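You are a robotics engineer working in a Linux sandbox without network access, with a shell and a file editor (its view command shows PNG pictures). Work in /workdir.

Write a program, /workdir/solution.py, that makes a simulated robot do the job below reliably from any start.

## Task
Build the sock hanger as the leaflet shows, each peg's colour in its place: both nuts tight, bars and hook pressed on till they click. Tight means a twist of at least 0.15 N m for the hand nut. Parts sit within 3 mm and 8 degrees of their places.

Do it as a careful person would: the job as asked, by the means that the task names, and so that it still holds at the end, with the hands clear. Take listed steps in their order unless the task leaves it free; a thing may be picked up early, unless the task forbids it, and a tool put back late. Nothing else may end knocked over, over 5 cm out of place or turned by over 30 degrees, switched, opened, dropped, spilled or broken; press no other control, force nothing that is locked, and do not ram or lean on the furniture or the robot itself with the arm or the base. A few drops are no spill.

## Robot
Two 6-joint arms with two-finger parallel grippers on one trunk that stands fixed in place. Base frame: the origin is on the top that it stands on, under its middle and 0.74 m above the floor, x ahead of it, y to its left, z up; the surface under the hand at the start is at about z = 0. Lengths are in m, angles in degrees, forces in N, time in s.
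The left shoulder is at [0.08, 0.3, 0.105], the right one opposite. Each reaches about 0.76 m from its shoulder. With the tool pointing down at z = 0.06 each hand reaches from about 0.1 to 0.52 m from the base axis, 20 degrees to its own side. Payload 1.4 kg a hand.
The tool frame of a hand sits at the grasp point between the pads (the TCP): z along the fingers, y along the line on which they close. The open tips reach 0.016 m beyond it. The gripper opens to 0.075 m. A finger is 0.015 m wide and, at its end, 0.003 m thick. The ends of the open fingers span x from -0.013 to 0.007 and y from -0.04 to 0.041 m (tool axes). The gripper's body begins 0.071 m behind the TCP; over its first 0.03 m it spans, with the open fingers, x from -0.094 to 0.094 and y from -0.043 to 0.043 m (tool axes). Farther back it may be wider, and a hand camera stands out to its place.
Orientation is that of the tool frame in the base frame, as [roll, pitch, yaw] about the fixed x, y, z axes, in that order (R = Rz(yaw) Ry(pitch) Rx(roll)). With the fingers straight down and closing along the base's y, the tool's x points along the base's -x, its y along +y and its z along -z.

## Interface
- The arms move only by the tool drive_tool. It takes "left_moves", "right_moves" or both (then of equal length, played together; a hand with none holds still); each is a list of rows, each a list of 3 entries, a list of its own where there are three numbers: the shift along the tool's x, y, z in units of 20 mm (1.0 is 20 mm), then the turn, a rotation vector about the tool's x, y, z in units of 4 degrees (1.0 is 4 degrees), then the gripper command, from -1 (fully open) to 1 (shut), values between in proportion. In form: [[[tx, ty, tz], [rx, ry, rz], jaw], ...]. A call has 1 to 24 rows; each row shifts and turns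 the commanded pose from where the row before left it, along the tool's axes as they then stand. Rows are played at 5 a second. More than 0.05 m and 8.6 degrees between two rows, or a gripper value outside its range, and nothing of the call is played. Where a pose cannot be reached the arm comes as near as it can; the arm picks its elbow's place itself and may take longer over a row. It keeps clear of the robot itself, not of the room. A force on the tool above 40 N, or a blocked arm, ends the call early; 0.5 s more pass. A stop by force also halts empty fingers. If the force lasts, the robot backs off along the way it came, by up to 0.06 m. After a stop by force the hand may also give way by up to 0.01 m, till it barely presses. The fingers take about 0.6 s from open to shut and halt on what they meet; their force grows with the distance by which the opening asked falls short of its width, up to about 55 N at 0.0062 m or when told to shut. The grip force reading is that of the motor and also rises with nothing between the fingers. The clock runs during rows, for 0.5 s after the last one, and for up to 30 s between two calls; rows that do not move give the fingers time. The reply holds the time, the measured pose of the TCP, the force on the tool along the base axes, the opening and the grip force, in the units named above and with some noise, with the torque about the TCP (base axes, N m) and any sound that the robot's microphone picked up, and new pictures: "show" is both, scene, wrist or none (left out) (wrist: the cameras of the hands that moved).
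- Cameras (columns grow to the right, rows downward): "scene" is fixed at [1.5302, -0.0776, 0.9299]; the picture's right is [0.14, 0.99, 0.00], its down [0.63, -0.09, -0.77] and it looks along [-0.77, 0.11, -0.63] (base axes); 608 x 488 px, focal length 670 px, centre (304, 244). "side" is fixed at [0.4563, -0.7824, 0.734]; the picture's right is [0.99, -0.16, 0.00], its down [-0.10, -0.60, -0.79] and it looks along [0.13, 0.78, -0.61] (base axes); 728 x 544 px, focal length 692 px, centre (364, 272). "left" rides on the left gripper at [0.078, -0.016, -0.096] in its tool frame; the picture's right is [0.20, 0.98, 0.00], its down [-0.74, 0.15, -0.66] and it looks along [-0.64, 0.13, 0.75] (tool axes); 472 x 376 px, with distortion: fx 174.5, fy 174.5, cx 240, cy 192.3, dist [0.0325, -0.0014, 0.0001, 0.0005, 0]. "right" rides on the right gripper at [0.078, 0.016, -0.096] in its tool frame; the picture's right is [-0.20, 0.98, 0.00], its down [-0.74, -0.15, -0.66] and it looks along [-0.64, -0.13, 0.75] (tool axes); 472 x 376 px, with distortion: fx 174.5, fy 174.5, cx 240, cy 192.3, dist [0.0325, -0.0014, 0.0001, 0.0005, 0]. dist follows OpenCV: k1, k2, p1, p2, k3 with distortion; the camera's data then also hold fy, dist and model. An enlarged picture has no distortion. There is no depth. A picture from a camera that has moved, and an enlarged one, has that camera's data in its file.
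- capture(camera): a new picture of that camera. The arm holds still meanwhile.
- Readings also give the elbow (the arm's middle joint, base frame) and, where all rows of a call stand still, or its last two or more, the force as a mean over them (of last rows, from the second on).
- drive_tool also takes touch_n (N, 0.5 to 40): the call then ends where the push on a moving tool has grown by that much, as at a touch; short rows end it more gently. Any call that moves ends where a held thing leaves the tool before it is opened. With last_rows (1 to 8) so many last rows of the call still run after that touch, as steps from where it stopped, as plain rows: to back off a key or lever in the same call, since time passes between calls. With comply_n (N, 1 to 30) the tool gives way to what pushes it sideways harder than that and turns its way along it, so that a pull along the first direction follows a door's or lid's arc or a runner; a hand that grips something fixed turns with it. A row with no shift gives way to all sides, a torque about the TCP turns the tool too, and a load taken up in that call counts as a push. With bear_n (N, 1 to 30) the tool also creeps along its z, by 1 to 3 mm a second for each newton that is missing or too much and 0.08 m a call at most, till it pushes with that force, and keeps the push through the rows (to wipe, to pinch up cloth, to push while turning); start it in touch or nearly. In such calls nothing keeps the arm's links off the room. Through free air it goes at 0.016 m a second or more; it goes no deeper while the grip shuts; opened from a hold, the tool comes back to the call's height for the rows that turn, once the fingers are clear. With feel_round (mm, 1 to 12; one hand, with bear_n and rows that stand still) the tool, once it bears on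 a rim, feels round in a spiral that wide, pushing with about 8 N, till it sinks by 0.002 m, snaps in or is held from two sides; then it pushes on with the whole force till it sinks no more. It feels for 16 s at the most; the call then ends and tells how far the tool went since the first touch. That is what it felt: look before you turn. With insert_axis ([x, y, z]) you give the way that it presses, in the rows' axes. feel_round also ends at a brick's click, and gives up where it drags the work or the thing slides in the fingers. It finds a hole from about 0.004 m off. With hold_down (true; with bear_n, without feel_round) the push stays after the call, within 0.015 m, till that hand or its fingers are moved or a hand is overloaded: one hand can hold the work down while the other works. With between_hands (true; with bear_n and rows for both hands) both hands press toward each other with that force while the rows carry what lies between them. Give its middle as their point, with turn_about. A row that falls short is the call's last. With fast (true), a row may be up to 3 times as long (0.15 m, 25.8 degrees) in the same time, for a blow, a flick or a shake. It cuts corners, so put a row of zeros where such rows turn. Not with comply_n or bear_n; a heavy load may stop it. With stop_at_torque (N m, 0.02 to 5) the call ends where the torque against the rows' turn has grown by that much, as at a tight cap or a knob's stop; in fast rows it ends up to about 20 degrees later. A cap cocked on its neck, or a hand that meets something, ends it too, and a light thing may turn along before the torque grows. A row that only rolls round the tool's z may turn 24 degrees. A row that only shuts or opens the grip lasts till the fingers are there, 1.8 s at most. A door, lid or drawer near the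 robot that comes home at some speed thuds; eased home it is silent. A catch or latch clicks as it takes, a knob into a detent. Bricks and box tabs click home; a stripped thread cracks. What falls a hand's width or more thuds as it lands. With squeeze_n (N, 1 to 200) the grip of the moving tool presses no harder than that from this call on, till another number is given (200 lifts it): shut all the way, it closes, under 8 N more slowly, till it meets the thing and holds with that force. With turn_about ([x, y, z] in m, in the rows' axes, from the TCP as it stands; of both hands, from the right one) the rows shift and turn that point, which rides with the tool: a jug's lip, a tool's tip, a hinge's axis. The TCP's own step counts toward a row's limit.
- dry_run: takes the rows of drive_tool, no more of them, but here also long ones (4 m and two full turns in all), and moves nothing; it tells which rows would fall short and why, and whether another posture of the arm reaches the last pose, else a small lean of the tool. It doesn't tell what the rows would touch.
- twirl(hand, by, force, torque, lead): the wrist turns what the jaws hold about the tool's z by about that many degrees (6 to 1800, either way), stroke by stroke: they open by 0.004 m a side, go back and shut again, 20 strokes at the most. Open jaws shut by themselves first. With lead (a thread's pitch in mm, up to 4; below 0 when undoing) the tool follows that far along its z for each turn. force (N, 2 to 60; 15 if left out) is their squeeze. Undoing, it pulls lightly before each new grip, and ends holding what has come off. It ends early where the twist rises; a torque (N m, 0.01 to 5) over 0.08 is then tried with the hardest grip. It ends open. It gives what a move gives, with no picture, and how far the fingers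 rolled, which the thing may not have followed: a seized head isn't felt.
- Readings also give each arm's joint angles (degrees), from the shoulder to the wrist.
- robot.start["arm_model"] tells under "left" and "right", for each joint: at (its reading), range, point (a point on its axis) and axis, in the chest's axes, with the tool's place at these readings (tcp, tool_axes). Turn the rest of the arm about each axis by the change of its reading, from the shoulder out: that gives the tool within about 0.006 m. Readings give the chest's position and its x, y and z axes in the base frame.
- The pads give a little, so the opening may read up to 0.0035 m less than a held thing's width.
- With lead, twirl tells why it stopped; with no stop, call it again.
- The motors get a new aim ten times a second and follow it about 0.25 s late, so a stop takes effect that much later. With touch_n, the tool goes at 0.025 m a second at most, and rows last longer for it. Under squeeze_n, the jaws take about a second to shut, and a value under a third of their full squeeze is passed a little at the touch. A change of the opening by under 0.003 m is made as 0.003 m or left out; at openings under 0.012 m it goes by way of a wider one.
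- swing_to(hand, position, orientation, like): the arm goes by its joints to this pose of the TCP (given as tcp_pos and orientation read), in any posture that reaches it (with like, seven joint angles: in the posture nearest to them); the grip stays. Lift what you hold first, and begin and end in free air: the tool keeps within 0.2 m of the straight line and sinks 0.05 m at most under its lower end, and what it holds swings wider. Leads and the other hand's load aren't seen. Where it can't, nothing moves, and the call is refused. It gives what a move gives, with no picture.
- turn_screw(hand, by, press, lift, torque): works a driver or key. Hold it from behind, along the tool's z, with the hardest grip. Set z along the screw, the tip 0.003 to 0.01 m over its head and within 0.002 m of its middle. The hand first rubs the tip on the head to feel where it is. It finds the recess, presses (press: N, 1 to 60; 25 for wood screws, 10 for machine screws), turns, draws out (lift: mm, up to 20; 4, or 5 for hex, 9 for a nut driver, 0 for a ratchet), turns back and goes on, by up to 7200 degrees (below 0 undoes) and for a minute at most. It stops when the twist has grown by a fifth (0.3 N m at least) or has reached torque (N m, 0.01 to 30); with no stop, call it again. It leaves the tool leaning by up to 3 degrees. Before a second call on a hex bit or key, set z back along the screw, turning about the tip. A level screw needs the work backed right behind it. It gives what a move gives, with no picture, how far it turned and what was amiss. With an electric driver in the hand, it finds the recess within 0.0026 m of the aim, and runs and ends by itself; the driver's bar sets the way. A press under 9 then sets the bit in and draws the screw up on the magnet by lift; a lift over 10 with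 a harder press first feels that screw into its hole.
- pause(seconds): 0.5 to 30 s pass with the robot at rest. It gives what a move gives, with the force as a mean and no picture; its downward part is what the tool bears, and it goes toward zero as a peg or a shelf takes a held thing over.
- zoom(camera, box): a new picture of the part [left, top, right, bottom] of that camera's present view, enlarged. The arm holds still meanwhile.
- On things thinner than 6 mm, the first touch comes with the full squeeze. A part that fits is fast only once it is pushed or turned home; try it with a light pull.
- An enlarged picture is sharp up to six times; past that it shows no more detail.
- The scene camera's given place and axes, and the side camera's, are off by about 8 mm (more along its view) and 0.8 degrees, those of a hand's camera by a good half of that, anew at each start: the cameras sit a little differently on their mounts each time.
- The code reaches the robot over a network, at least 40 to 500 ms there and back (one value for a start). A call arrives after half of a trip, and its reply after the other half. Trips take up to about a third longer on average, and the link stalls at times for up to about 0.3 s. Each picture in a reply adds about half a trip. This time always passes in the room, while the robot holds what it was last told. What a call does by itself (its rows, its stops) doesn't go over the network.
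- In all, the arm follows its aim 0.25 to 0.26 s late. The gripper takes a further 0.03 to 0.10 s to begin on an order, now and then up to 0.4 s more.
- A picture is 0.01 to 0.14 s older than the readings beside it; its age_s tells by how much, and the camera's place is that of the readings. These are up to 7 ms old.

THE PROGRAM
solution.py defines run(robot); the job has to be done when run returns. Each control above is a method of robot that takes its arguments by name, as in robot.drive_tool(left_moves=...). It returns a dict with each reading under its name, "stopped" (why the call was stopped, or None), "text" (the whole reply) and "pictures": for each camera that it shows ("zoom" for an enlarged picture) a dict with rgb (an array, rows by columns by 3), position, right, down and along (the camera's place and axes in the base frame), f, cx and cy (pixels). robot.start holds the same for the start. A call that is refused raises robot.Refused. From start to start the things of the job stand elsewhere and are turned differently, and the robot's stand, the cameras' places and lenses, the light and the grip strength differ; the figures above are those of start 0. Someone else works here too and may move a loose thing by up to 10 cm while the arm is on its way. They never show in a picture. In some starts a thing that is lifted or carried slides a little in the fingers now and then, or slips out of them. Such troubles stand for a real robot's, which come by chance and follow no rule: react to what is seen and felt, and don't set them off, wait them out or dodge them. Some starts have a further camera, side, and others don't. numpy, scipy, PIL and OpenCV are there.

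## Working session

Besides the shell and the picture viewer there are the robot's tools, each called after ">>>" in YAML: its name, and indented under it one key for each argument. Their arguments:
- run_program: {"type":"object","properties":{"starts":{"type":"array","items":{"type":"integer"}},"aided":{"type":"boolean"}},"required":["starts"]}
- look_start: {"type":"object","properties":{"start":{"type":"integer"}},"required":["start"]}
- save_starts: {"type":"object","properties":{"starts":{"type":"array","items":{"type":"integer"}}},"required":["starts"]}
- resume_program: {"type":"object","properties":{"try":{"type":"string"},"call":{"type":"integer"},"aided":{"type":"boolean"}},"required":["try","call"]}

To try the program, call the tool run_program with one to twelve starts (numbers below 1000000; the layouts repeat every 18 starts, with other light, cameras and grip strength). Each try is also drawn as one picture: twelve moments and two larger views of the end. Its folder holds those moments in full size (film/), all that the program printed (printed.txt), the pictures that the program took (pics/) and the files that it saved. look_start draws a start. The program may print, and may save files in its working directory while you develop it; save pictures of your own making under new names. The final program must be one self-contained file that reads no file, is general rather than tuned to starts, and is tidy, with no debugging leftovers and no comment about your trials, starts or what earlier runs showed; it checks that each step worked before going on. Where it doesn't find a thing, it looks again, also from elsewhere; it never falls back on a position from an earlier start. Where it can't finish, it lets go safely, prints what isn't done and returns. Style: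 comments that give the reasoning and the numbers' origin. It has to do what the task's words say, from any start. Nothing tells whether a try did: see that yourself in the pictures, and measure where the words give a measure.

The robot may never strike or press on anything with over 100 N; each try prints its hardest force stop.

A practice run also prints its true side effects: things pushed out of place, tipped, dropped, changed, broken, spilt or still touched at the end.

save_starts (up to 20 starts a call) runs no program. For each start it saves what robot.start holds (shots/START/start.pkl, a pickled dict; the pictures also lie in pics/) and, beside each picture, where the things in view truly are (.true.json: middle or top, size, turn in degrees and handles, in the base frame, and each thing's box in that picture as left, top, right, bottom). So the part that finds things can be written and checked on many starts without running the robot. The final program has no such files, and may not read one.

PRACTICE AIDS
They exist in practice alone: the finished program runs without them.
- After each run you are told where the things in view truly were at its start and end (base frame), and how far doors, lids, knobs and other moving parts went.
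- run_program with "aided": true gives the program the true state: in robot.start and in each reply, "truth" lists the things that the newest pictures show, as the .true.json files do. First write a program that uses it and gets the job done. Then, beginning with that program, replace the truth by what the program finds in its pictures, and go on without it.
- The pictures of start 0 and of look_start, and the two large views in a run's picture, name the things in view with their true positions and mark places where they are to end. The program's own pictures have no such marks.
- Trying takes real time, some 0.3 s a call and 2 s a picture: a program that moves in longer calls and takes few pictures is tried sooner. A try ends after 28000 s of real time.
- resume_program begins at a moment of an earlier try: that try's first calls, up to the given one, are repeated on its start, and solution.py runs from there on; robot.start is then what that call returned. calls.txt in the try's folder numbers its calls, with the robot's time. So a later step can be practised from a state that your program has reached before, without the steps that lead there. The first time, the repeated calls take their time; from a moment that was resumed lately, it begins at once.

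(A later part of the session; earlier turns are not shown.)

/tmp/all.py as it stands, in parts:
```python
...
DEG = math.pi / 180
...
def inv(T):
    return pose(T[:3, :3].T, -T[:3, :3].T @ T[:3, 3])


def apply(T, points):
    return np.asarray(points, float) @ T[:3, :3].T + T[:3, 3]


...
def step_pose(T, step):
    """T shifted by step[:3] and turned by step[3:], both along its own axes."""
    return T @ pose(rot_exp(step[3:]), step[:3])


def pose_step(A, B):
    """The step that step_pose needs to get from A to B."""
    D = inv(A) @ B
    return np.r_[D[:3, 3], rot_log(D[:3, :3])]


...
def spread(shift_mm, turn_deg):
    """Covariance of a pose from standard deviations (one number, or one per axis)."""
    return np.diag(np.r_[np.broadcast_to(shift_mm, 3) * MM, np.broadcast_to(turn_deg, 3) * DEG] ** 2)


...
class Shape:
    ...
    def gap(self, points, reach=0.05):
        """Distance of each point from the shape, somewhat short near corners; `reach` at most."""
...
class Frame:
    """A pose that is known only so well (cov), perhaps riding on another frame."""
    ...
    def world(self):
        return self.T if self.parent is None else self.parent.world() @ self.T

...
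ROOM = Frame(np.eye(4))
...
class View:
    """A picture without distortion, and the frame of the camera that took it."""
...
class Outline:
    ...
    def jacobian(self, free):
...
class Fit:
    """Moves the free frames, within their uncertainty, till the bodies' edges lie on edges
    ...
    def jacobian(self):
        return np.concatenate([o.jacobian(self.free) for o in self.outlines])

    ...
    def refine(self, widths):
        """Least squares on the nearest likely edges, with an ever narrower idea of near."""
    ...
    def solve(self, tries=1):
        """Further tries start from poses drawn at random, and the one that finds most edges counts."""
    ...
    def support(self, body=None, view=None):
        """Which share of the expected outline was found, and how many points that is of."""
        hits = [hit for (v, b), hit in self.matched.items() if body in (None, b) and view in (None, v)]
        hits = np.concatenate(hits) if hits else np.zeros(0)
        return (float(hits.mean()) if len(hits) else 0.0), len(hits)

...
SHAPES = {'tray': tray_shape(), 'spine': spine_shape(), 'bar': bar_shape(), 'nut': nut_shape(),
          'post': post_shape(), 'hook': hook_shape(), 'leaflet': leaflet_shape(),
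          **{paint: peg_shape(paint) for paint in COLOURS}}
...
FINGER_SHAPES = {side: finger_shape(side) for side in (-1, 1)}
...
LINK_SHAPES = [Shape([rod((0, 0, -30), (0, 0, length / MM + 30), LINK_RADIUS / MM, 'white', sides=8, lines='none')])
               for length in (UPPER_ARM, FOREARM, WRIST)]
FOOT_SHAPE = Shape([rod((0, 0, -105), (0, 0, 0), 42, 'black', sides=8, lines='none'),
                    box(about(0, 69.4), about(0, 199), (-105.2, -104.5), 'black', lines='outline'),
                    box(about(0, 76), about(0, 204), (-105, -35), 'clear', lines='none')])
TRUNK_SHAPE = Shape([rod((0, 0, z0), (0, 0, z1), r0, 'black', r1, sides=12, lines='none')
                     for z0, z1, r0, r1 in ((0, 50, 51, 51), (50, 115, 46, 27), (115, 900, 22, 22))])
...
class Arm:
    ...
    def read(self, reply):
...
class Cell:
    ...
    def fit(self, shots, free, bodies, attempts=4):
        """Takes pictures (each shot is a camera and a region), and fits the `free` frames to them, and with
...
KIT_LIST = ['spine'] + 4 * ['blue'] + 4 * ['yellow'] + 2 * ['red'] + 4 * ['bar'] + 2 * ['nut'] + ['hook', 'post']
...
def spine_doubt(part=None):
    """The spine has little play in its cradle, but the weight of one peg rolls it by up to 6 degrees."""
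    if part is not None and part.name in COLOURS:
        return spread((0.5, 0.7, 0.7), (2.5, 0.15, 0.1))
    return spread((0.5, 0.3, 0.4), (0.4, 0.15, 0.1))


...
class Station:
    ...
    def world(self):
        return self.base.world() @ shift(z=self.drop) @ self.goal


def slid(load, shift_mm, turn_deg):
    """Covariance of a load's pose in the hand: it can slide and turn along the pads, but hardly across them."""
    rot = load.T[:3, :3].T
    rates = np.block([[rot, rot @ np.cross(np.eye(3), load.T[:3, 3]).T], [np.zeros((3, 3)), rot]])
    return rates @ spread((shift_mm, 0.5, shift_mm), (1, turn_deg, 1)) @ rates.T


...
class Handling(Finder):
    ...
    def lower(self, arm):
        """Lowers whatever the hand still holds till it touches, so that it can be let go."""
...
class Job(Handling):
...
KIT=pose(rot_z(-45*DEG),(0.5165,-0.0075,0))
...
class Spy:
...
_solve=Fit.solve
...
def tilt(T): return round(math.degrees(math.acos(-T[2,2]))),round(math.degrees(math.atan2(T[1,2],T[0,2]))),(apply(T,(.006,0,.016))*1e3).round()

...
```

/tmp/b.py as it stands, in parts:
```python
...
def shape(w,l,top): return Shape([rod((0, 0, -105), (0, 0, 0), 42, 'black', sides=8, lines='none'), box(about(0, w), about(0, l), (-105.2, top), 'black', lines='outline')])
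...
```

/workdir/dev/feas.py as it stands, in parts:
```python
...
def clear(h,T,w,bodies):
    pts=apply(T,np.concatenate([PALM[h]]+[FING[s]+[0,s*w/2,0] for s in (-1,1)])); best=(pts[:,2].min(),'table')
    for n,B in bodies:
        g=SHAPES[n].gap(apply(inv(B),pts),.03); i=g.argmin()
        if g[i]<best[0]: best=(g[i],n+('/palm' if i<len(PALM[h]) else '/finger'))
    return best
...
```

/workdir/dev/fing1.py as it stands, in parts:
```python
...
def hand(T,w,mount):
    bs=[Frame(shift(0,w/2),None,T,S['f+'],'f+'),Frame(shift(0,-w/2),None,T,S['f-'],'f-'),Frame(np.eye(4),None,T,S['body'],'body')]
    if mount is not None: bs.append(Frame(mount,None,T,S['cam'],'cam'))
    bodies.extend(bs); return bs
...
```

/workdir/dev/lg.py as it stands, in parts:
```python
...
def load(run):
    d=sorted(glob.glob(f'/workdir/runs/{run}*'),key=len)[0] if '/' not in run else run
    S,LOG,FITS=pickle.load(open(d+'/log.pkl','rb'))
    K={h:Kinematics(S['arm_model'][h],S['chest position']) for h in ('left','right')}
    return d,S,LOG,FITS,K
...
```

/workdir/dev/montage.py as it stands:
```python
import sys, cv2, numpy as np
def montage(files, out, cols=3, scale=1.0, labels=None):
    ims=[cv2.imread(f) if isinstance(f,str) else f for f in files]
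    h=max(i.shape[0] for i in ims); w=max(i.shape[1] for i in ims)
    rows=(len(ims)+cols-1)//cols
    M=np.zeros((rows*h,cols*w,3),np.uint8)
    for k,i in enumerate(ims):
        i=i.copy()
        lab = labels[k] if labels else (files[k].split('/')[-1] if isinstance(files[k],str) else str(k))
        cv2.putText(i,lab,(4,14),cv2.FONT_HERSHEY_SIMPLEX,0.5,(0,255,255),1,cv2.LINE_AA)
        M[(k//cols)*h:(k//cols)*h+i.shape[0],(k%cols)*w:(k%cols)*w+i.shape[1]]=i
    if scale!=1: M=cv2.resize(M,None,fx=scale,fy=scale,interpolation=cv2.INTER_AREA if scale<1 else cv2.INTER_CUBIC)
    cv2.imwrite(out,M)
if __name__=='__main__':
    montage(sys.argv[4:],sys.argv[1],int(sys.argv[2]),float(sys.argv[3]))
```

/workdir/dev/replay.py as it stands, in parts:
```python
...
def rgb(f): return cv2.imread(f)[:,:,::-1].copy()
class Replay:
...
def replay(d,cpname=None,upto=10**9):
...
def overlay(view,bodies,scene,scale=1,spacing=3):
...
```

View /workdir/view/m80.png

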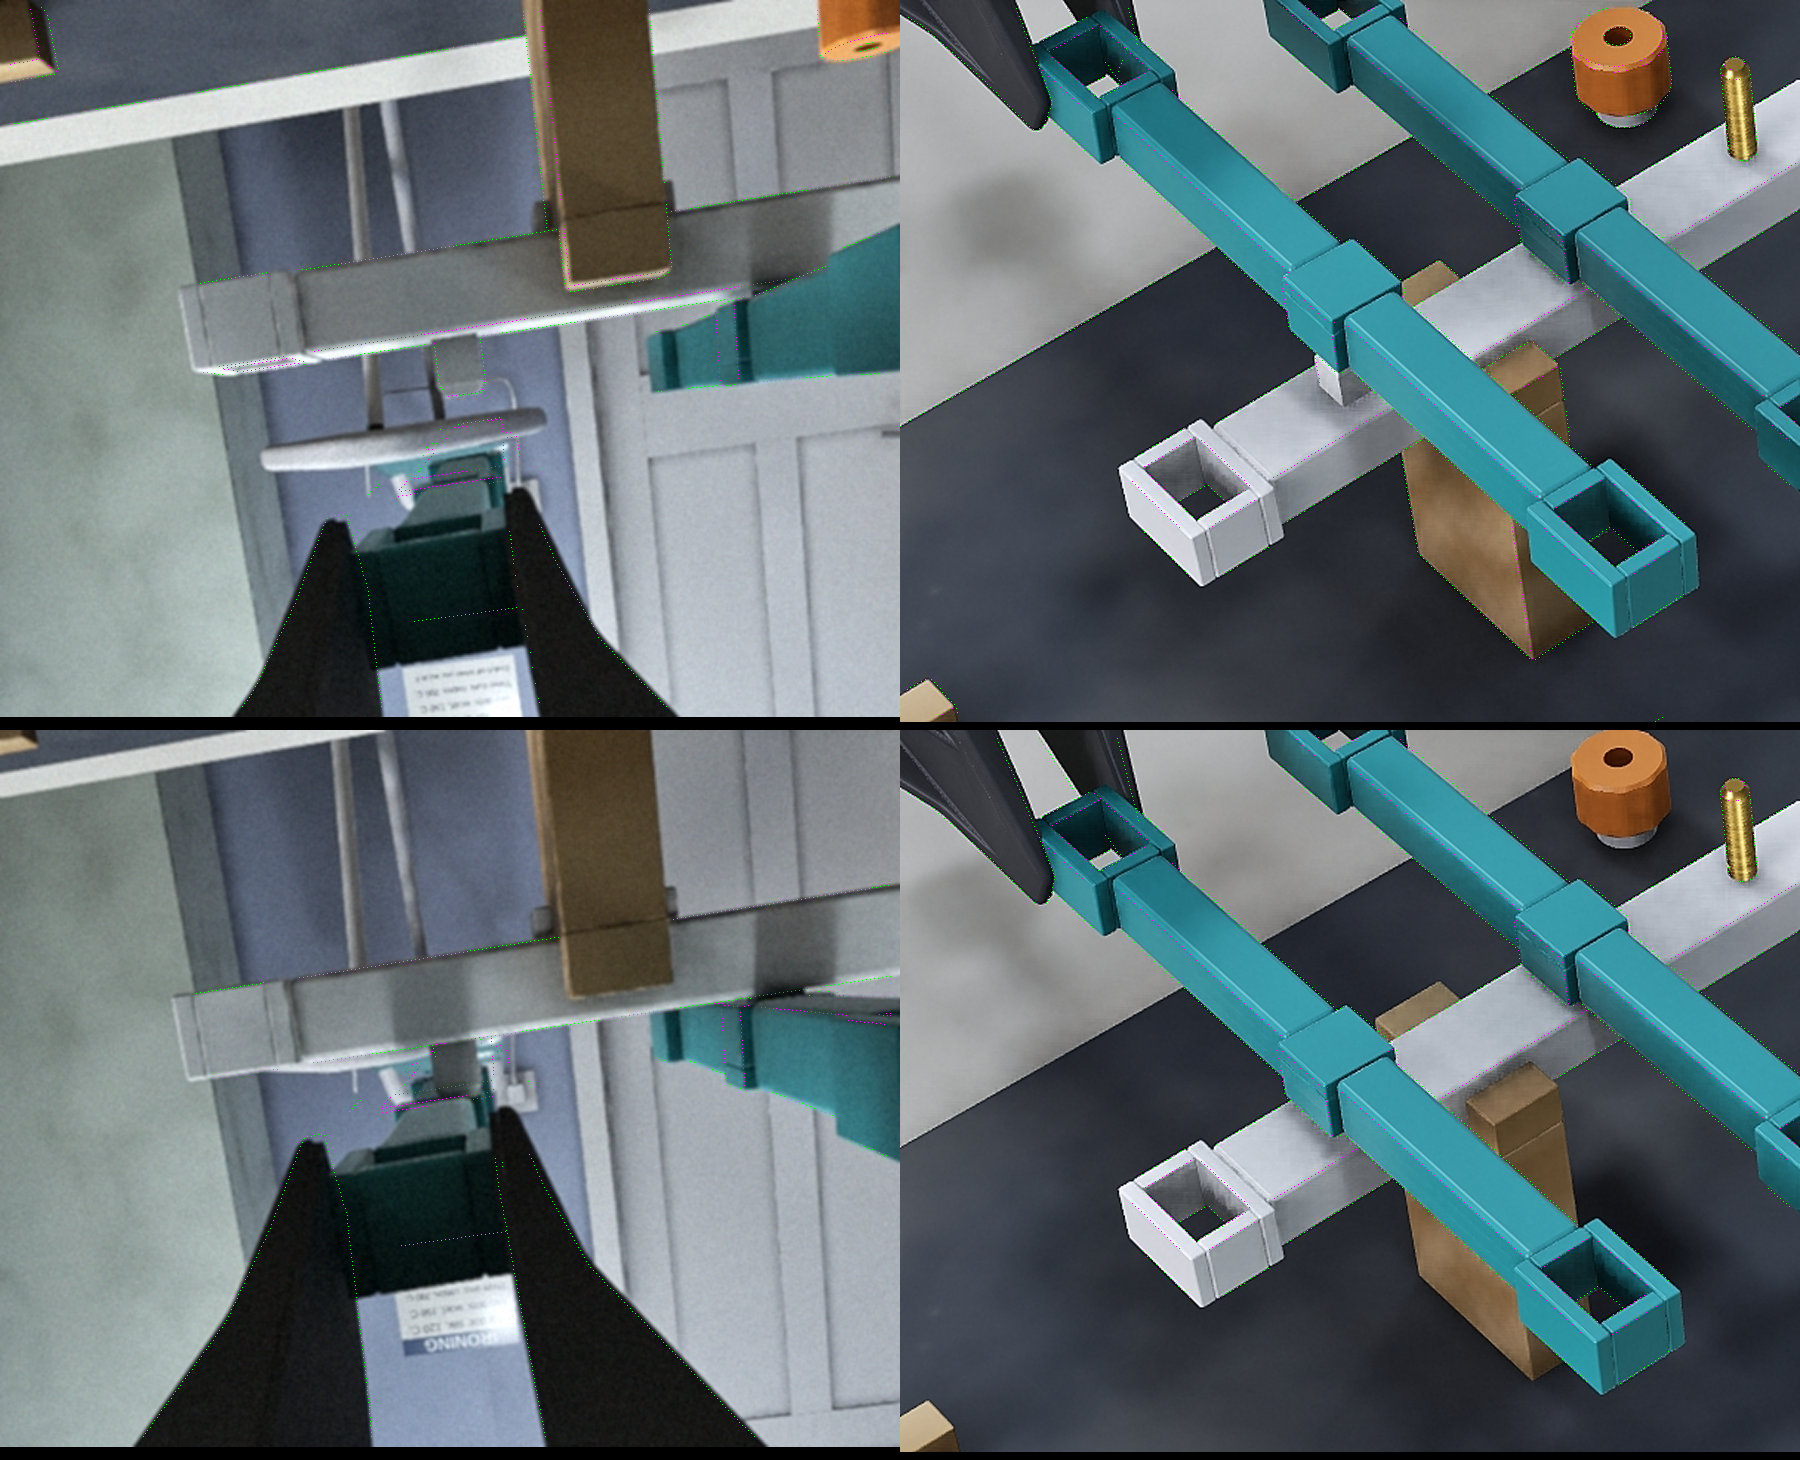

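```bash
cd /workdir; export OMP_NUM_THREADS=1 OPENBLAS_NUM_THREADS=1; cat > dev/held.py <<'EOF'
"""Support of the held part in the hand's view, over logged runs."""
import sys,glob,re
exec(open('/workdir/dev/replay.py').read())
rows=[]
for d in sorted(sum((glob.glob(g) for g in sys.argv[1:]),[])):
    try: S,LG,FF=pickle.load(open(d+'/log.pkl','rb'))
    except Exception: continue
    jaw={'left':-1,'right':-1}; J={}; cam={}
    for n,name,kw,r,note in LG:
        for s in jaw:
            if s+'_moves' in kw: jaw[s]=kw[s+'_moves'][-1][2]
        J[n]=dict(jaw)
        if name=='zoom': cam[n]=kw['camera']
    for k,F in enumerate(FF):
        calls=[v[0] for v in F['views']]
        if len(calls)<2 or cam.get(calls[0]) not in jaw or J[calls[0]][cam[calls[0]]]<0.99: continue
        side=cam[calls[0]]; tcp=F['arms'][side][1][:3,3]
        c=[(SHAPES[b[0]].gap(apply(inv(b[1]),tcp[None]),0.1)[0],i) for i,b in enumerate(F['bodies']) if b[3] and b[0] in KIT_LIST[1:]]
        if not c: continue
        g,i=min(c)
        if g>0.03: continue
        h=F['sup'].get((calls[0],i),(0,0)); f=F['sup'].get((calls[1],i),(0,0))
        rows.append((d[5:],k,F['n'],F['bodies'][i][0],h[0],h[1],f[0],f[1]))
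pickle.dump(rows,open('/tmp/held.pkl','wb'))
for name in ('bar','post','nut','hook','blue','yellow','red'):
    R=[r for r in rows if r[3]==name]; h=np.array([r[4] for r in R]); n=np.array([r[5] for r in R]); f=np.array([r[6] for r in R]); m=np.array([r[7] for r in R])
    print(name,len(R),'count pct',np.percentile(n,[1,5,25,50,75]),'sup pct',np.percentile(h[n>5],[0.5,1,2,5,25,50]),'fail.55',int(np.sum(h<0.55-1/np.sqrt(n+1))),'fail.7',int(np.sum(h<0.7-1/np.sqrt(n+1))),'| fixed fail.55',int(np.sum(f<0.55-1/np.sqrt(m+1))))
for r in rows:
    if r[4]<0.7-1/math.sqrt(r[5]+1) and r[3]=='bar': print('%s fit%d n%d %s %.2f/%d %.2f/%d'%r)
EOF
python3 dev/held.py 'runs/04[4569]_*'
```

```text
bar 709 count pct [14. 17. 22. 25. 29.] sup pct [0.   0.05 0.08 0.24 0.67 0.79] fail.55 50 fail.7 77 | fixed fail.55 7
post 106 count pct [ 85.05  89.    95.25 103.   112.  ] sup pct [0.62 0.65 0.68 0.73 0.81 0.86] fail.55 0 fail.7 1 | fixed fail.55 0
nut 326 count pct [24.   28.25 32.25 35.   37.  ] sup pct [0.32 0.34 0.42 0.49 0.68 0.77] fail.55 5 fail.7 24 | fixed fail.55 0
hook 103 count pct [24.02 27.1  33.5  46.   62.  ] sup pct [0.39 0.43 0.51 0.55 0.64 0.71] fail.55 1 fail.7 9 | fixed fail.55 0
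blue 444 count pct [44. 48. 55. 63. 69.] sup pct [0.4  0.42 0.49 0.56 0.74 0.82] fail.55 3 fail.7 25 | fixed fail.55 0
yellow 417 count pct [41. 44. 52. 61. 66.] sup pct [0.44 0.48 0.52 0.57 0.73 0.81] fail.55 1 fail.7 20 | fixed fail.55 0
red 215 count pct [46. 47. 54. 62. 69.] sup pct [0.53 0.57 0.58 0.65 0.76 0.84] fail.55 0 fail.7 3 | fixed fail.55 0
044_start13 fit217 n175 bar 0.38/16 0.96/176
044_start13 fit219 n181 bar 0.08/12 0.98/175
044_start13 fit220 n184 bar 0.00/9 0.96/176
044_start13 fit221 n187 bar 0.14/14 0.95/176
044_start13 fit222 n190 bar 0.33/12 0.95/175
044_start13 fit224 n198 bar 0.20/15 0.98/175
044_start13 fit225 n202 bar 0.24/17 0.98/175
044_start13 fit226 n206 bar 0.31/13 0.97/174
044_start13 fit227 n210 bar 0.29/14 0.98/174
044_start13 fit228 n215 bar 0.35/17 0.98/174
044_start13 fit229 n219 bar 0.20/15 0.97/174
044_start13 fit230 n223 bar 0.22/18 0.95/173
044_start13 fit231 n227 bar 0.06/17 0.98/173
044_start14 fit163 n186 bar 0.42/24 0.71/175
044_start15 fit210 n144 bar 0.39/23 0.87/217
044_start17 fit214 n153 bar 0.44/25 0.96/181
045_start0 fit164 n183 bar 0.33/15 0.67/142
045_start0 fit165 n186 bar 0.00/17 0.81/170
045_start0 fit166 n189 bar 0.06/18 0.81/176
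045_start0 fit168 n195 bar 0.00/15 0.82/173
045_start0 fit169 n198 bar 0.00/16 0.83/174
045_start0 fit170 n202 bar 0.29/17 0.70/180
045_start0 fit171 n207 bar 0.29/17 0.86/176
045_start0 fit172 n211 bar 0.22/18 0.91/171
045_start0 fit173 n215 bar 0.27/15 0.86/170
045_start0 fit174 n221 bar 0.22/18 0.84/169
045_start0 fit176 n229 bar 0.24/21 0.85/173
045_start0 fit177 n235 bar 0.06/17 0.81/169
045_start0 fit179 n243 bar 0.06/17 0.82/168
045_start0 fit180 n248 bar 0.10/20 0.84/168
045_start0 fit183 n260 bar 0.28/18 0.86/169
045_start0 fit184 n264 bar 0.40/20 0.73/168
045_start0 fit185 n269 bar 0.11/18 0.90/174
045_start0 fit186 n273 bar 0.12/16 0.89/176
045_start0 fit187 n277 bar 0.19/16 0.89/174
045_start0 fit188 n282 bar 0.20/20 0.89/175
045_start0 fit189 n286 bar 0.30/20 0.93/174
045_start0 fit190 n290 bar 0.18/17 0.92/176
045_start0 fit193 n304 bar 0.00/23 0.84/166
045_start0 fit194 n308 bar 0.05/22 0.88/168
045_start0 fit195 n313 bar 0.09/22 0.92/171
045_start0 fit196 n317 bar 0.30/20 0.81/170
045_start0 fit197 n321 bar 0.28/18 0.91/169
045_start0 fit198 n325 bar 0.29/17 0.90/167
045_start16 fit218 n177 bar 0.39/18 0.77/212
045_start17 fit154 n143 bar 0.52/29 0.97/181
045_start17 fit157 n152 bar 0.52/29 0.92/173
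045_start17 fit170 n203 bar 0.33/18 0.96/170
045_start17 fit171 n207 bar 0.45/20 0.94/180
045_start17 fit172 n212 bar 0.05/19 0.91/179
045_start4 fit147 n119 bar 0.53/34 0.91/126
045_start4 fit159 n166 bar 0.48/25 0.91/196
045_start6 fit317 n114 bar 0.08/12 0.08/144
045_start6 fit329 n148 bar 0.14/22 0.94/161
045_start6 fit331 n156 bar 0.46/24 0.94/161
045_start7 fit164 n196 bar 0.39/23 0.83/181
045_start7 fit165 n203 bar 0.11/19 0.86/184
045_start7 fit166 n209 bar 0.06/18 0.89/178
045_start7 fit167 n213 bar 0.29/17 0.91/178
045_start7 fit168 n217 bar 0.16/19 0.89/178
045_start8 fit169 n218 bar 0.45/22 0.95/178
045_start8 fit170 n221 bar 0.36/22 0.95/175
046_start18 fit306 n169 bar 0.39/18 0.85/191
046_start18 fit308 n175 bar 0.12/16 0.90/197
046_start27 fit301 n197 bar 0.45/20 0.98/186
049_start19 fit164 n197 bar 0.29/17 0.88/193
049_start19 fit165 n200 bar 0.37/19 0.91/186
049_start19 fit166 n204 bar 0.20/15 0.99/179
049_start19 fit307 n238 bar 0.17/18 0.06/163
049_start28 fit161 n169 bar 0.25/20 0.77/188
049_start29 fit345 n185 bar 0.46/24 0.79/202
049_start29 fit346 n188 bar 0.41/27 0.88/195
049_start29 fit348 n196 bar 0.42/26 0.85/197
049_start29 fit349 n200 bar 0.05/22 0.86/194
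049_start29 fit350 n204 bar 0.12/26 0.89/194
049_start482345 fit158 n164 bar 0.25/24 0.90/220
049_start999999 fit162 n175 bar 0.48/27 0.99/173
```

```bash
cd /workdir; export OMP_NUM_THREADS=1 OPENBLAS_NUM_THREADS=1; cat > dev/refit.py <<'EOF'
"""Rebuilds a logged fit with a held part, at its priors."""
exec(open('/workdir/dev/replay.py').read())
_R={}
def rebuild(run,k):
    if run not in _R:
        _R.clear(); r=Replay(run); _R[run]=(r,Job(Spy(r)))
    r,c=_R[run]; F=r.fits[k]; st=F['strayed'].reshape(-1,6)
    side=F['free'][0][0]; hand=Frame(F['arms'][side][1],spread(2,0.4),name=side)
    frames=[]; fi=li=pa=0; tray=spine=None
    tcp=hand.T[:3,3]
    held=min((SHAPES[b[0]].gap(apply(inv(b[1]),tcp[None]),0.1)[0],i) for i,b in enumerate(F['bodies']) if b[3] and b[0] in KIT_LIST[1:])[1]
    for i,(name,T,fitted,free) in enumerate(F['bodies']):
        par=ROOM
        if name=='palm': sh=c.arms[pa].palm.shape; par=hand if c.arms[pa].side==side else ROOM; pa+=1
        elif name=='finger': sh=FINGER_SHAPES[(-1,1)[fi%2]]; par=hand if c.arms[fi//2].side==side else ROOM; fi+=1
        elif name=='link': sh=LINK_SHAPES[li%len(LINK_SHAPES)]; li+=1
        elif name=='foot': sh=FOOT_SHAPE
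        elif name=='trunk': sh=TRUNK_SHAPE
        else:
            sh=SHAPES[name]
            par=hand if i==held else ROOM if name in('tray','leaflet') else spine if spine is not None and name!='spine' and T[2,3]>0.08 else tray
        f=Frame(inv(par.world())@T,None,par,sh,name); f.fitted,f.isfree=fitted,free; frames.append(f)
        if name=='tray': tray=f
        if name=='spine': spine=f
    views=[]; free=[hand]
    for j,(call,pic,eye) in enumerate(F['views']):
        own=np.linalg.norm(eye[:3,3]-tcp)<0.2
        e=Frame(inv(hand.T)@eye,None,hand) if own else Frame(eye,spread((0.6,0.6,2),0.04))
        views.append(View(dict(pic,rgb=rgb(r.files[call])),e))
    for name,T,sd in F['free'][1:]:
        free.append(next(f for f in [v.eye for v in views]+frames if f.name==name and np.allclose(f.world(),T,atol=1e-7)))
    for f,s in zip(free,st): f.T=f.T@inv(step_pose(np.eye(4),s))
    part=frames[held]
    for f in free:
        if f is spine: f.cov=spine_doubt(part)
        elif f is tray: f.cov=spread((0.2,0.2,1.4),0.05)
        elif f.cov is None: f.cov=spread(0.2,(0.1,0.1,0.25))
    return views,[f for f in frames if f.fitted],frames,free,part
def in_hand(part,prior):
    """Change of the part at the TCP, in tool axes."""
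    return pose_step(np.eye(4),part.T@inv(prior))*MMD
EOF
cat > /tmp/r1.py <<'EOF'
exec(open('/workdir/dev/refit.py').read())
for run,k in (('049_start19',164),('049_start29',345),('045_start0',164),('045_start7',164),('044_start13',217),('046_start18',306),('045_start17',170),('049_start28',161),('049_start482345',158),('045_start6',329)):
    views,bodies,scene,free,part=rebuild(run,k); P=[f.T.copy() for f in free]; p0=part.T.copy()
    print(run,k,'tilt',tilt(inv(KIT)@free[0].T)[:2],'grip at',inv(p0)[:3,3]*1e3)
    for label,cov in (('iso',spread(2.5,2.5)),('slid',slid(part,4,6)+spread(.5,.5))):
        res=[]
        for seed in range(6):
            for f,T in zip(free,P): f.T=T.copy()
            part.cov=cov; fit=Fit(views,bodies,scene,free); fit.random=np.random.default_rng(seed); _solve(fit)
            res.append((fit.support(part,views[0]),fit.support(part,views[1]),fit.support()[0],in_hand(part,p0)))
        res.sort(key=lambda r:-r[0][0]-r[1][0])
        print('  ',label,[round(r[0][0],2) for r in res],'best %.2f/%d %.2f/%d'%(*res[0][0],*res[0][1]),res[0][3])
EOF
python3 /tmp/r1.py
```

```text
049_start19 164 tilt (56, 91) grip at [  0.   -91.56  16.81]
   iso [0.41, 0.35, 0.31, 0.44, 0.25, 0.13] best 0.41/17 0.87/193 [-3.64  2.64 -0.78  1.03  4.7   2.77]
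   slid [0.6, 0.53, 0.56, 0.45, 0.38, 0.32] best 0.60/15 0.89/202 [-10.15   0.47   0.45   0.75   6.01   2.25]
049_start29 345 tilt (50, 90) grip at [  0.   -91.28  17.76]
   iso [0.69, 0.48, 0.43, 0.41, 0.23, 0.0] best 0.69/29 0.84/200 [-8.65  0.52 -0.64  1.05  7.36 -1.86]
   slid [0.52, 0.52, 0.48, 0.48, 0.48, 0.44] best 0.52/23 0.85/204 [ 0.03 -1.18  2.06  0.76  9.9  -1.71]
045_start0 164 tilt (50, 91) grip at [  0.   -89.74  15.92]
   iso [0.7, 0.7, 0.7, 0.7, 0.65, 0.62] best 0.70/23 0.71/126 [-9.34  0.1  -2.08 -0.53  8.35  1.76]
   slid [0.79, 0.7, 0.7, 0.7, 0.7, 0.7] best 0.79/24 0.70/125 [-9.34  0.16 -2.08 -0.37  8.35  1.55]
045_start7 164 tilt (62, 92) grip at [  1.53 -94.66   9.13]
   iso [0.65, 0.48, 0.5, 0.48, 0.38, 0.33] best 0.65/20 0.84/179 [-1.46  1.11  1.18 -1.09  1.72 -0.79]
   slid [0.57, 0.48, 0.43, 0.41, 0.39, 0.33] best 0.57/21 0.82/180 [-0.68  1.69  0.75  0.42 -0.04 -0.3 ]
044_start13 217 tilt (56, 89) grip at [ -0.   -92.77  13.9 ]
   iso [0.95, 0.9, 0.9, 0.73, 0.73, 0.71] best 0.95/37 0.88/182 [-4.89  0.49 -2.41  1.34  3.39  1.73]
   slid [0.76, 0.73, 0.71, 0.67, 0.65, 0.61] best 0.76/37 0.92/183 [-4.92  0.43 -2.75  0.25  4.73  1.32]
046_start18 306 tilt (50, 90) grip at [ -0.   -92.15  16.44]
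   iso [0.53, 0.43, 0.45, 0.44, 0.12, 0.05] best 0.53/17 0.81/187 [ 2.82 11.05  5.12  3.66  1.79  3.87]
   slid [0.8, 0.8, 0.8, 0.77, 0.75, 0.75] best 0.80/20 0.86/211 [-9.74  0.24 -3.07  0.05  8.17  1.13]
045_start17 170 tilt (60, 89) grip at [  2.33 -92.85   9.86]
   iso [0.5, 0.42, 0.4, 0.43, 0.4, 0.35] best 0.50/16 0.97/173 [ 0.51  0.12 -1.52  2.44 -1.19 -5.18]
   slid [0.86, 0.63, 0.61, 0.59, 0.55, 0.25] best 0.86/14 0.95/170 [-0.31 -0.91  0.18  0.51 -2.12  0.16]
049_start28 161 tilt (56, 90) grip at [-0.   91.81 13.79]
   iso [0.68, 0.68, 0.68, 0.19, 0.15, 0.11] best 0.68/19 0.78/192 [-9.02 -0.1  -0.7   0.84  8.24 -1.28]
   slid [0.87, 0.64, 0.63, 0.63, 0.58, 0.58] best 0.87/31 0.67/192 [-9.33  0.34 -0.24  0.74  8.27 -0.78]
049_start482345 158 tilt (50, 90) grip at [  0.   -91.82  16.19]
   iso [0.96, 0.83, 0.5, 0.5, 0.38, 0.28] best 0.96/26 0.97/221 [-9.35  0.31  2.31 -0.03  6.63  1.74]
   slid [0.95, 0.95, 0.95, 0.73, 0.5, 0.06] best 0.95/37 0.97/221 [-9.31  0.36  2.32 -0.45  7.43  1.3 ]
045_start6 329 tilt (52, 87) grip at [ 0.51 90.85 17.18]
   iso [0.83, 0.76, 0.76, 0.73, 0.67, 0.67] best 0.83/24 0.94/161 [-1.05 -0.04  1.32  1.67 -1.12  0.57]
   slid [0.77, 0.76, 0.67, 0.65, 0.65, 0.64] best 0.77/22 0.94/159 [-0.24  0.12  0.03  2.07 -2.18  1.11]
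```

```bash
cd /workdir; export OMP_NUM_THREADS=1 OPENBLAS_NUM_THREADS=1
cat > /tmp/r2.py <<'EOF'
exec(open('/workdir/dev/refit.py').read())
Fit.solve=_solve
def mend(self,view,body,tries=3):
    J=np.concatenate([o.jacobian(self.free) for o in self.outlines if (o.view,o.body)!=(view,body)])
    alone=Fit([view],[body],self.scene,self.free)
    alone.prior_info=self.prior_info+0.2*J.T@J/self.NOISE**2
    alone.prior_cov=np.linalg.inv(alone.prior_info)
    alone.solve(tries)
    self.refine((4,3,2.5,2)); self.refine((2,1.5,1.2,1,1))
def turned(part,deg):
    rot=part.T[:3,:3].T; rates=np.r_[-np.cross(rot[:,1],part.shape.middle),rot[:,1]]
    return np.outer(rates,rates)*(deg*DEG)**2
ims=[]
for run,k in (('049_start19',164),('049_start29',345),('045_start0',164),('045_start7',164),('044_start13',217),('046_start18',306),('045_start17',170),('049_start28',161),('049_start482345',158),('045_start6',329)):
    views,bodies,scene,free,part=rebuild(run,k); P=[f.T.copy() for f in free]; p0=part.T.copy()
    print(run,k); best=(0,)
    for label,cov in (('slid',slid(part,5,9)+spread(1,1)),('turn',slid(part,4,5)+turned(part,7)+spread(.7,.7))):
        res=[]
        for seed in range(4):
            for f,T in zip(free,P): f.T=T.copy()
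            part.cov=cov; fit=Fit(views,bodies,scene,free); fit.random=np.random.default_rng(seed); fit.solve(); a=fit.support(part,views[0])[0]
            t=time.process_time(); mend(fit,views[0],part); t=time.process_time()-t
            print('  ',label,'%.2f ->'%a,'%.2f/%d %.2f/%d all %.2f'%(*fit.support(part,views[0]),*fit.support(part,views[1]),fit.support()[0]),in_hand(part,p0),'%.2fs'%t)
            m=fit.support(part,views[0])[0]+fit.support(part,views[1])[0]
            if m>best[0]: best=(m,overlay(views[0],[part],scene,2,3))
    im=best[1]; h,w=im.shape[:2]; ims.append(cv2.resize(im[h//4:,w//5:w*4//5],(360,360)))
cv2.imwrite('view/m81.png',np.vstack([np.hstack(ims[:5]),np.hstack(ims[5:])]))
EOF
python3 /tmp/r2.py
```

```text
049_start19 164
   slid 0.31 -> 0.31/16 0.89/200 all 0.88 [-10.9    0.37   0.49   0.75   6.19   2.19] 0.18s
   slid 0.31 -> 0.31/16 0.89/200 all 0.88 [-10.9    0.37   0.49   0.75   6.19   2.19] 0.17s
   slid 0.33 -> 0.31/16 0.89/200 all 0.88 [-10.9    0.37   0.5    0.75   6.19   2.19] 0.19s
   slid 0.31 -> 0.31/16 0.89/200 all 0.88 [-10.91   0.37   0.51   0.75   6.19   2.19] 0.18s
   turn 0.31 -> 0.31/16 0.89/200 all 0.88 [-10.9    0.37   0.49   0.76   6.18   2.16] 0.18s
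   turn 0.31 -> 0.31/16 0.89/200 all 0.88 [-10.88   0.36   0.46   0.76   6.19   2.15] 0.18s
   turn 0.38 -> 0.31/16 0.89/200 all 0.88 [-10.89   0.37   0.47   0.76   6.19   2.16] 0.17s
   turn 0.31 -> 0.31/16 0.89/200 all 0.88 [-10.89   0.37   0.48   0.76   6.19   2.16] 0.18s
049_start29 345
   slid 0.54 -> 0.78/32 0.81/207 all 0.87 [-8.82  0.52 -0.45  0.96  7.   -1.83] 0.17s
   slid 0.44 -> 0.70/23 0.84/200 all 0.88 [-8.72 -0.08 -1.19  0.22  0.7  -2.38] 0.21s
   slid 0.52 -> 0.48/25 0.84/205 all 0.87 [-0.03 -1.19  2.19  0.78  9.92 -1.75] 0.17s
   slid 0.28 -> 0.75/32 0.81/207 all 0.87 [-8.81  0.54 -0.48  0.97  6.95 -1.83] 0.18s
   turn 0.12 -> 0.76/29 0.82/202 all 0.88 [-8.79  0.48 -0.52  0.92  6.93 -1.8 ] 0.18s
   turn 0.69 -> 0.73/33 0.82/206 all 0.87 [-8.81  0.51 -0.48  0.94  6.98 -1.8 ] 0.17s
   turn 0.10 -> 0.59/34 0.84/206 all 0.88 [-8.8   0.55 -0.46  0.88  7.4  -1.78] 0.17s
   turn 0.48 -> 0.26/27 0.86/201 all 0.87 [-8.25 -0.29 -1.33  0.6   7.4  -1.94] 0.17s
045_start0 164
   slid 0.70 -> 0.70/23 0.71/126 all 0.88 [-9.4   0.19 -1.99 -0.37  8.37  1.56] 0.19s
   slid 0.71 -> 0.60/25 0.56/124 all 0.85 [-9.37  1.43 -2.    2.37  8.42 -1.9 ] 0.20s
   slid 0.65 -> 0.70/23 0.70/125 all 0.88 [-9.41  0.2  -1.98 -0.37  8.37  1.55] 0.20s
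   slid 0.70 -> 0.70/23 0.71/126 all 0.88 [-9.4   0.19 -1.99 -0.37  8.37  1.56] 0.19s
   turn 0.75 -> 0.70/23 0.70/125 all 0.88 [-9.41  0.2  -1.98 -0.33  8.37  1.51] 0.18s
   turn 0.65 -> 0.70/23 0.71/126 all 0.88 [-9.41  0.19 -1.98 -0.34  8.37  1.51] 0.18s
   turn 0.70 -> 0.70/23 0.71/126 all 0.88 [-9.42  0.18 -1.98 -0.37  8.37  1.55] 0.16s
   turn 0.75 -> 0.70/23 0.70/126 all 0.88 [-9.41  0.17 -1.99 -0.38  8.37  1.55] 0.18s
045_start7 164
   slid 0.58 -> 0.62/21 0.83/181 all 0.86 [-0.69  1.69  0.76  0.45 -0.04 -0.36] 0.20s
   slid 0.50 -> 0.62/21 0.82/180 all 0.86 [-0.71  1.73  0.78  0.47 -0.02 -0.38] 0.19s
   slid 0.45 -> 0.57/21 0.82/180 all 0.86 [-0.68  1.73  0.75  0.47 -0.03 -0.36] 0.19s
   slid 0.30 -> 0.52/23 0.85/179 all 0.86 [-1.41  1.03  1.1  -1.11  1.73 -0.82] 0.19s
   turn 0.55 -> 0.57/21 0.81/178 all 0.85 [-0.67  1.69  0.74  0.43 -0.03 -0.34] 0.21s
   turn 0.55 -> 0.57/21 0.82/179 all 0.86 [-0.69  1.69  0.76  0.43 -0.03 -0.34] 0.21s
   turn 0.29 -> 0.58/24 0.84/179 all 0.86 [-1.55  1.42  1.33 -0.95  1.73 -0.69] 0.19s
   turn 0.32 -> 0.48/23 0.85/179 all 0.86 [-1.39  1.19  1.05 -1.04  1.72 -0.81] 0.21s
044_start13 217
   slid 0.58 -> 0.40/40 0.91/186 all 0.92 [-4.55 -0.05 -3.27  0.03  4.73  1.24] 0.18s
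   slid 0.64 -> 0.90/40 0.91/186 all 0.91 [-4.98  0.55 -2.68  0.31  4.74  1.29] 0.17s
   slid 0.93 -> 0.90/41 0.92/186 all 0.92 [-4.98  0.55 -2.69  0.31  4.74  1.27] 0.18s
   slid 0.71 -> 0.90/40 0.92/186 all 0.91 [-4.98  0.56 -2.69  0.31  4.73  1.29] 0.18s
   turn 0.97 -> 0.90/40 0.92/186 all 0.91 [-4.99  0.55 -2.67  0.31  4.74  1.27] 0.16s
   turn 0.90 -> 0.88/41 0.92/186 all 0.91 [-4.96  0.54 -2.71  0.29  4.74  1.26] 0.16s
   turn 0.90 -> 0.88/41 0.91/186 all 0.91 [-4.96  0.54 -2.71  0.29  4.74  1.27] 0.16s
   turn 0.64 -> 0.90/40 0.92/186 all 0.91 [-4.99  0.55 -2.68  0.31  4.74  1.27] 0.17s
046_start18 306
   slid 0.75 -> 0.80/20 0.86/211 all 0.88 [-9.76  0.24 -3.05  0.04  8.15  1.16] 0.18s
   slid 0.85 -> 0.80/20 0.86/211 all 0.88 [-9.75  0.23 -3.06  0.04  8.16  1.16] 0.18s
   slid 0.75 -> 0.80/20 0.86/211 all 0.88 [-9.75  0.22 -3.07  0.04  8.15  1.16] 0.17s
   slid 0.75 -> 0.80/20 0.86/211 all 0.88 [-9.75  0.22 -3.07  0.04  8.15  1.16] 0.17s
   turn 0.75 -> 0.80/20 0.86/211 all 0.88 [-9.76  0.22 -3.05  0.05  8.16  1.14] 0.17s
   turn 0.80 -> 0.80/20 0.86/211 all 0.88 [-9.75  0.22 -3.07  0.05  8.15  1.14] 0.17s
   turn 0.80 -> 0.80/20 0.86/211 all 0.88 [-9.75  0.22 -3.06  0.05  8.16  1.14] 0.18s
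   turn 0.75 -> 0.80/20 0.86/211 all 0.88 [-9.74  0.22 -3.07  0.03  8.17  1.14] 0.18s
045_start17 170
   slid 0.42 -> 0.53/19 0.96/171 all 0.92 [ 0.27 -0.98 -0.69 -0.45 -1.21 -0.36] 0.15s
   slid 0.47 -> 0.74/31 0.96/175 all 0.93 [ 0.23 -1.57 -0.65 -0.61 -1.22 -0.7 ] 0.14s
   slid 0.71 -> 0.50/20 0.98/168 all 0.94 [ 0.53 -0.56 -1.32  2.05 -0.73 -4.9 ] 0.15s
   slid 0.78 -> 0.77/35 0.96/175 all 0.92 [-0.43 -1.75  0.15 -0.72 -1.21 -0.92] 0.15s
   turn 0.50 -> 0.78/37 0.96/175 all 0.93 [ 0.31 -1.49 -0.78 -0.59 -1.21 -0.69] 0.17s
   turn 0.92 -> 0.67/36 0.96/175 all 0.92 [ 0.1  -1.55 -0.53 -0.52 -1.27 -0.76] 0.15s
   turn 0.00 -> 0.45/20 0.96/169 all 0.91 [ 0.17 -0.   -0.49 -0.73 -1.18 -0.29] 0.14s
   turn 0.39 -> 0.63/35 0.96/177 all 0.92 [ 0.18 -1.51 -0.65 -0.48 -1.3  -0.71] 0.16s
049_start28 161
   slid 0.57 -> 0.87/31 0.66/192 all 0.85 [-9.41  0.32 -0.14  0.74  8.28 -0.81] 0.18s
   slid 0.62 -> 0.87/31 0.67/192 all 0.85 [-9.4   0.32 -0.15  0.75  8.27 -0.82] 0.18s
   slid 0.87 -> 0.87/31 0.67/192 all 0.85 [-9.39  0.34 -0.17  0.76  8.27 -0.83] 0.18s
   slid 0.68 -> 0.87/31 0.66/192 all 0.85 [-9.4   0.34 -0.14  0.76  8.28 -0.82] 0.17s
   turn 0.57 -> 0.63/19 0.71/192 all 0.86 [-9.02 -0.14 -0.69  0.71  8.25 -1.06] 0.17s
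   turn 0.63 -> 0.63/19 0.71/192 all 0.85 [-9.02 -0.13 -0.69  0.72  8.25 -1.06] 0.18s
   turn 0.57 -> 0.62/21 0.69/192 all 0.85 [-9.   -0.14 -0.71  0.71  8.25 -1.06] 0.18s
   turn 0.82 -> 0.87/31 0.66/192 all 0.85 [-9.4   0.33 -0.15  0.73  8.28 -0.78] 0.17s
049_start482345 158
   slid 0.94 -> 0.89/18 0.97/222 all 0.94 [-9.12  0.05  2.   -0.53  7.32  1.38] 0.15s
   slid 0.89 -> 0.95/37 0.97/221 all 0.93 [-9.34  0.35  2.35 -0.48  7.43  1.32] 0.17s
   slid 0.50 -> 0.94/18 0.97/222 all 0.94 [-9.12  0.05  2.   -0.51  7.3   1.39] 0.16s
   slid 0.22 -> 0.09/32 0.91/222 all 0.89 [-7.2   0.2  -0.72 -1.29  8.42  1.  ] 0.16s
   turn 0.94 -> 0.94/18 0.97/222 all 0.94 [-9.1   0.05  1.98 -0.51  7.3   1.37] 0.18s
   turn 0.95 -> 0.95/37 0.97/221 all 0.93 [-9.33  0.36  2.34 -0.46  7.43  1.31] 0.16s
   turn 0.73 -> 0.76/37 0.97/223 all 0.92 [-9.44  0.32  2.4  -0.24  7.05  1.5 ] 0.18s
   turn 0.76 -> 0.95/37 0.97/221 all 0.93 [-9.35  0.35  2.36 -0.46  7.42  1.3 ] 0.17s
045_start6 329
   slid 0.86 -> 0.62/21 0.94/161 all 0.96 [-1.6  -0.13  2.25  1.37 -0.45  0.38] 0.17s
   slid 0.65 -> 0.88/25 0.94/161 all 0.96 [-1.26 -0.07  1.66  1.59 -1.14  0.72] 0.17s
   slid 0.80 -> 0.74/23 0.94/159 all 0.96 [-0.7  -0.08  0.68  2.13 -2.18  0.97] 0.18s
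   slid 0.86 -> 0.70/20 0.94/161 all 0.96 [-1.71 -0.28  2.4   1.39 -0.63  0.49] 0.16s
   turn 0.76 -> 0.70/23 0.94/159 all 0.96 [-0.56 -0.69  0.45  1.83 -2.17  0.81] 0.17s
   turn 0.67 -> 0.88/25 0.94/161 all 0.96 [-1.17 -0.02  1.53  1.57 -1.11  0.73] 0.18s
   turn 0.76 -> 0.68/22 0.94/161 all 0.96 [-1.66 -0.29  2.32  1.32 -0.48  0.38] 0.18s
   turn 0.65 -> 0.88/25 0.94/161 all 0.96 [-1.24 -0.07  1.63  1.58 -1.13  0.73] 0.16s
```

View /workdir/view/m81.png

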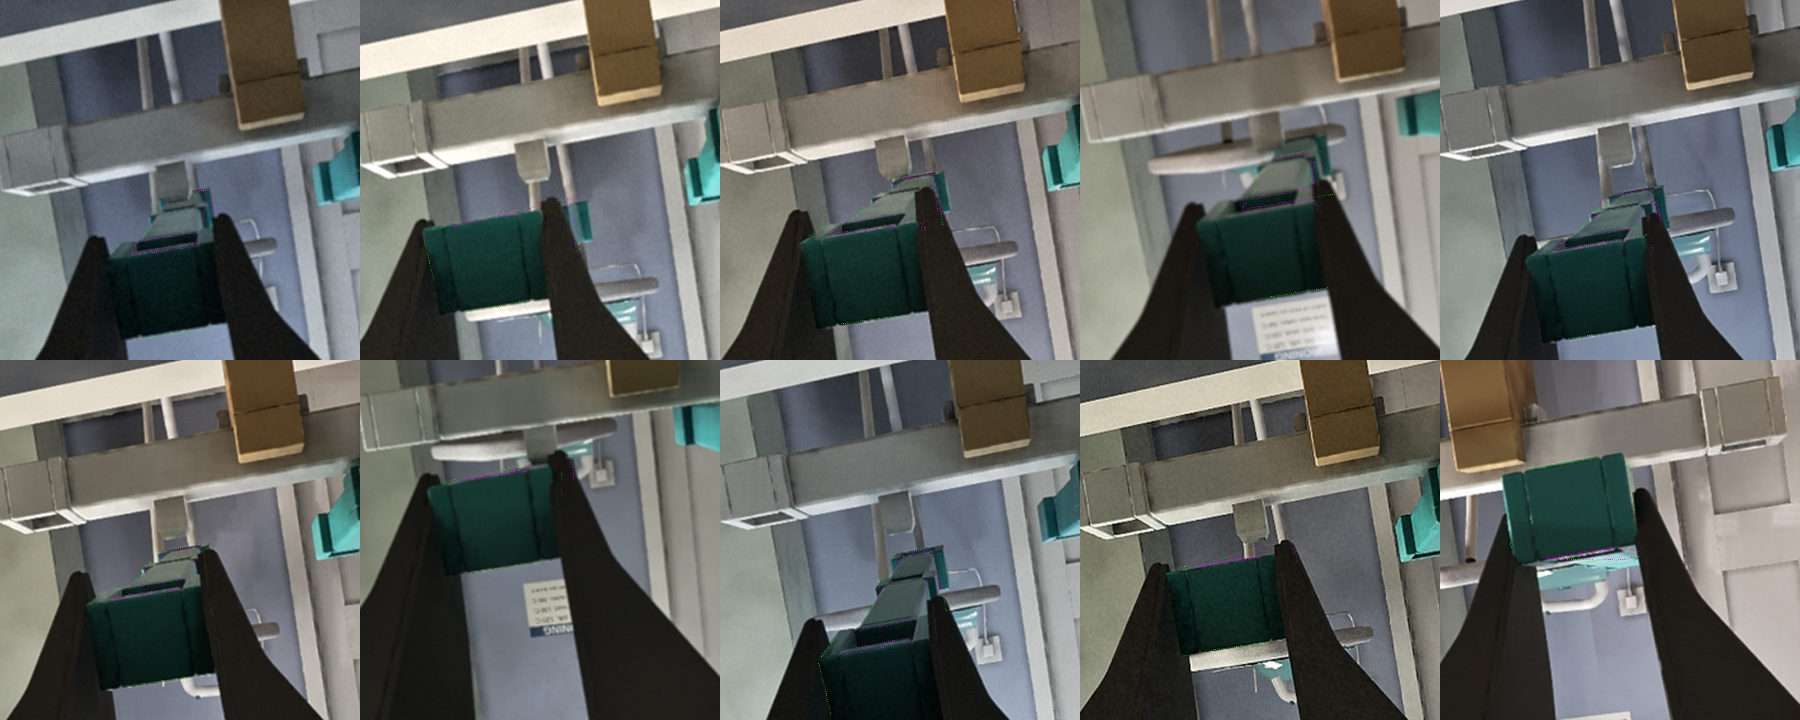

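```bash
cd /workdir; export OMP_NUM_THREADS=1 OPENBLAS_NUM_THREADS=1; cat > /tmp/r3.py <<'EOF'
exec(open('/workdir/dev/replay.py').read())
rows=pickle.load(open('/tmp/held.pkl','rb'))
from collections import defaultdict,Counter
by=defaultdict(list)
for r in rows: by[r[0]].append(r)
tot=Counter(); big=defaultdict(list)
for run,R in by.items():
    S,LG,FF=pickle.load(open('runs/'+run+'/log.pkl','rb'))
    opens=[n for n,name,kw,r,note in LG for s in ('left','right') if s+'_moves' in kw and kw[s+'_moves'][-1][2]<0.99]
    groups=defaultdict(list)
    for r in R: groups[max(o for o in opens if o<r[2])].append(r)
    nb=0
    for g,rs in groups.items():
        first=[r for r in rs if r[2]==rs[0][2]][-1]; F=FF[first[1]]
        j=next(i for i,f in enumerate(F['free']) if f[0]==first[3]); st=F['strayed'].reshape(-1,6)[j]
        T=inv(F['arms'][F['free'][0][0]][1])@F['free'][j][1]; ch=pose_step(np.eye(4),T@step_pose(np.eye(4),st)@inv(T))*MMD
        name=first[3]
        if name=='bar': nb+=1; name+=' %d grip%d'%(min(nb,5),10*round(abs(inv(T)[1,3])*100/3)*3)
        tot[name]+=1
        if abs(ch[4])>3.5 or np.hypot(ch[0],ch[2])>4.5 or first[4]<0.45: big[name].append('%s(%.0f,%.0f,%.0f)'%(run[1:3]+run[9:],ch[0],ch[2],ch[4]))
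for k in sorted(tot): print(k,tot[k],len(big[k]),' '.join(big[k][:16]))
EOF
python3 /tmp/r3.py
```

```text
bar 1 grip30 36 0 
bar 1 grip90 2 0 
bar 2 grip30 29 0 
bar 2 grip90 9 0 
bar 3 grip90 38 2 4415(-3,-1,1) 458(-2,-1,4)
bar 4 grip90 38 24 441(-4,1,3) 4410(-5,0,4) 4413(-1,-1,3) 445(-10,1,6) 449(-8,-1,7) 450(-2,9,3) 451(-7,3,4) 4511(-6,-1,7) 4515(-7,-2,4) 4516(-7,-3,6) 4517(-8,-2,8) 454(-8,-2,8) 457(-8,-2,5) 458(-5,4,2) 4618(4,3,2) 4623(4,3,-1)
bar 5 grip60 1 1 4919(-3,5,2)
bar 5 grip90 1 0 
blue 136 3 4415(2,4,2) 454(3,7,3) 458(-2,5,2)
hook 33 1 442(1,-1,-0)
nut 106 2 4414(1,-1,0) 49500(-0,2,2)
post 34 0 
red 68 1 4928(1,0,-4)
yellow 136 3 450(2,9,2) 451(1,5,6) 4627(-0,3,-0)
```

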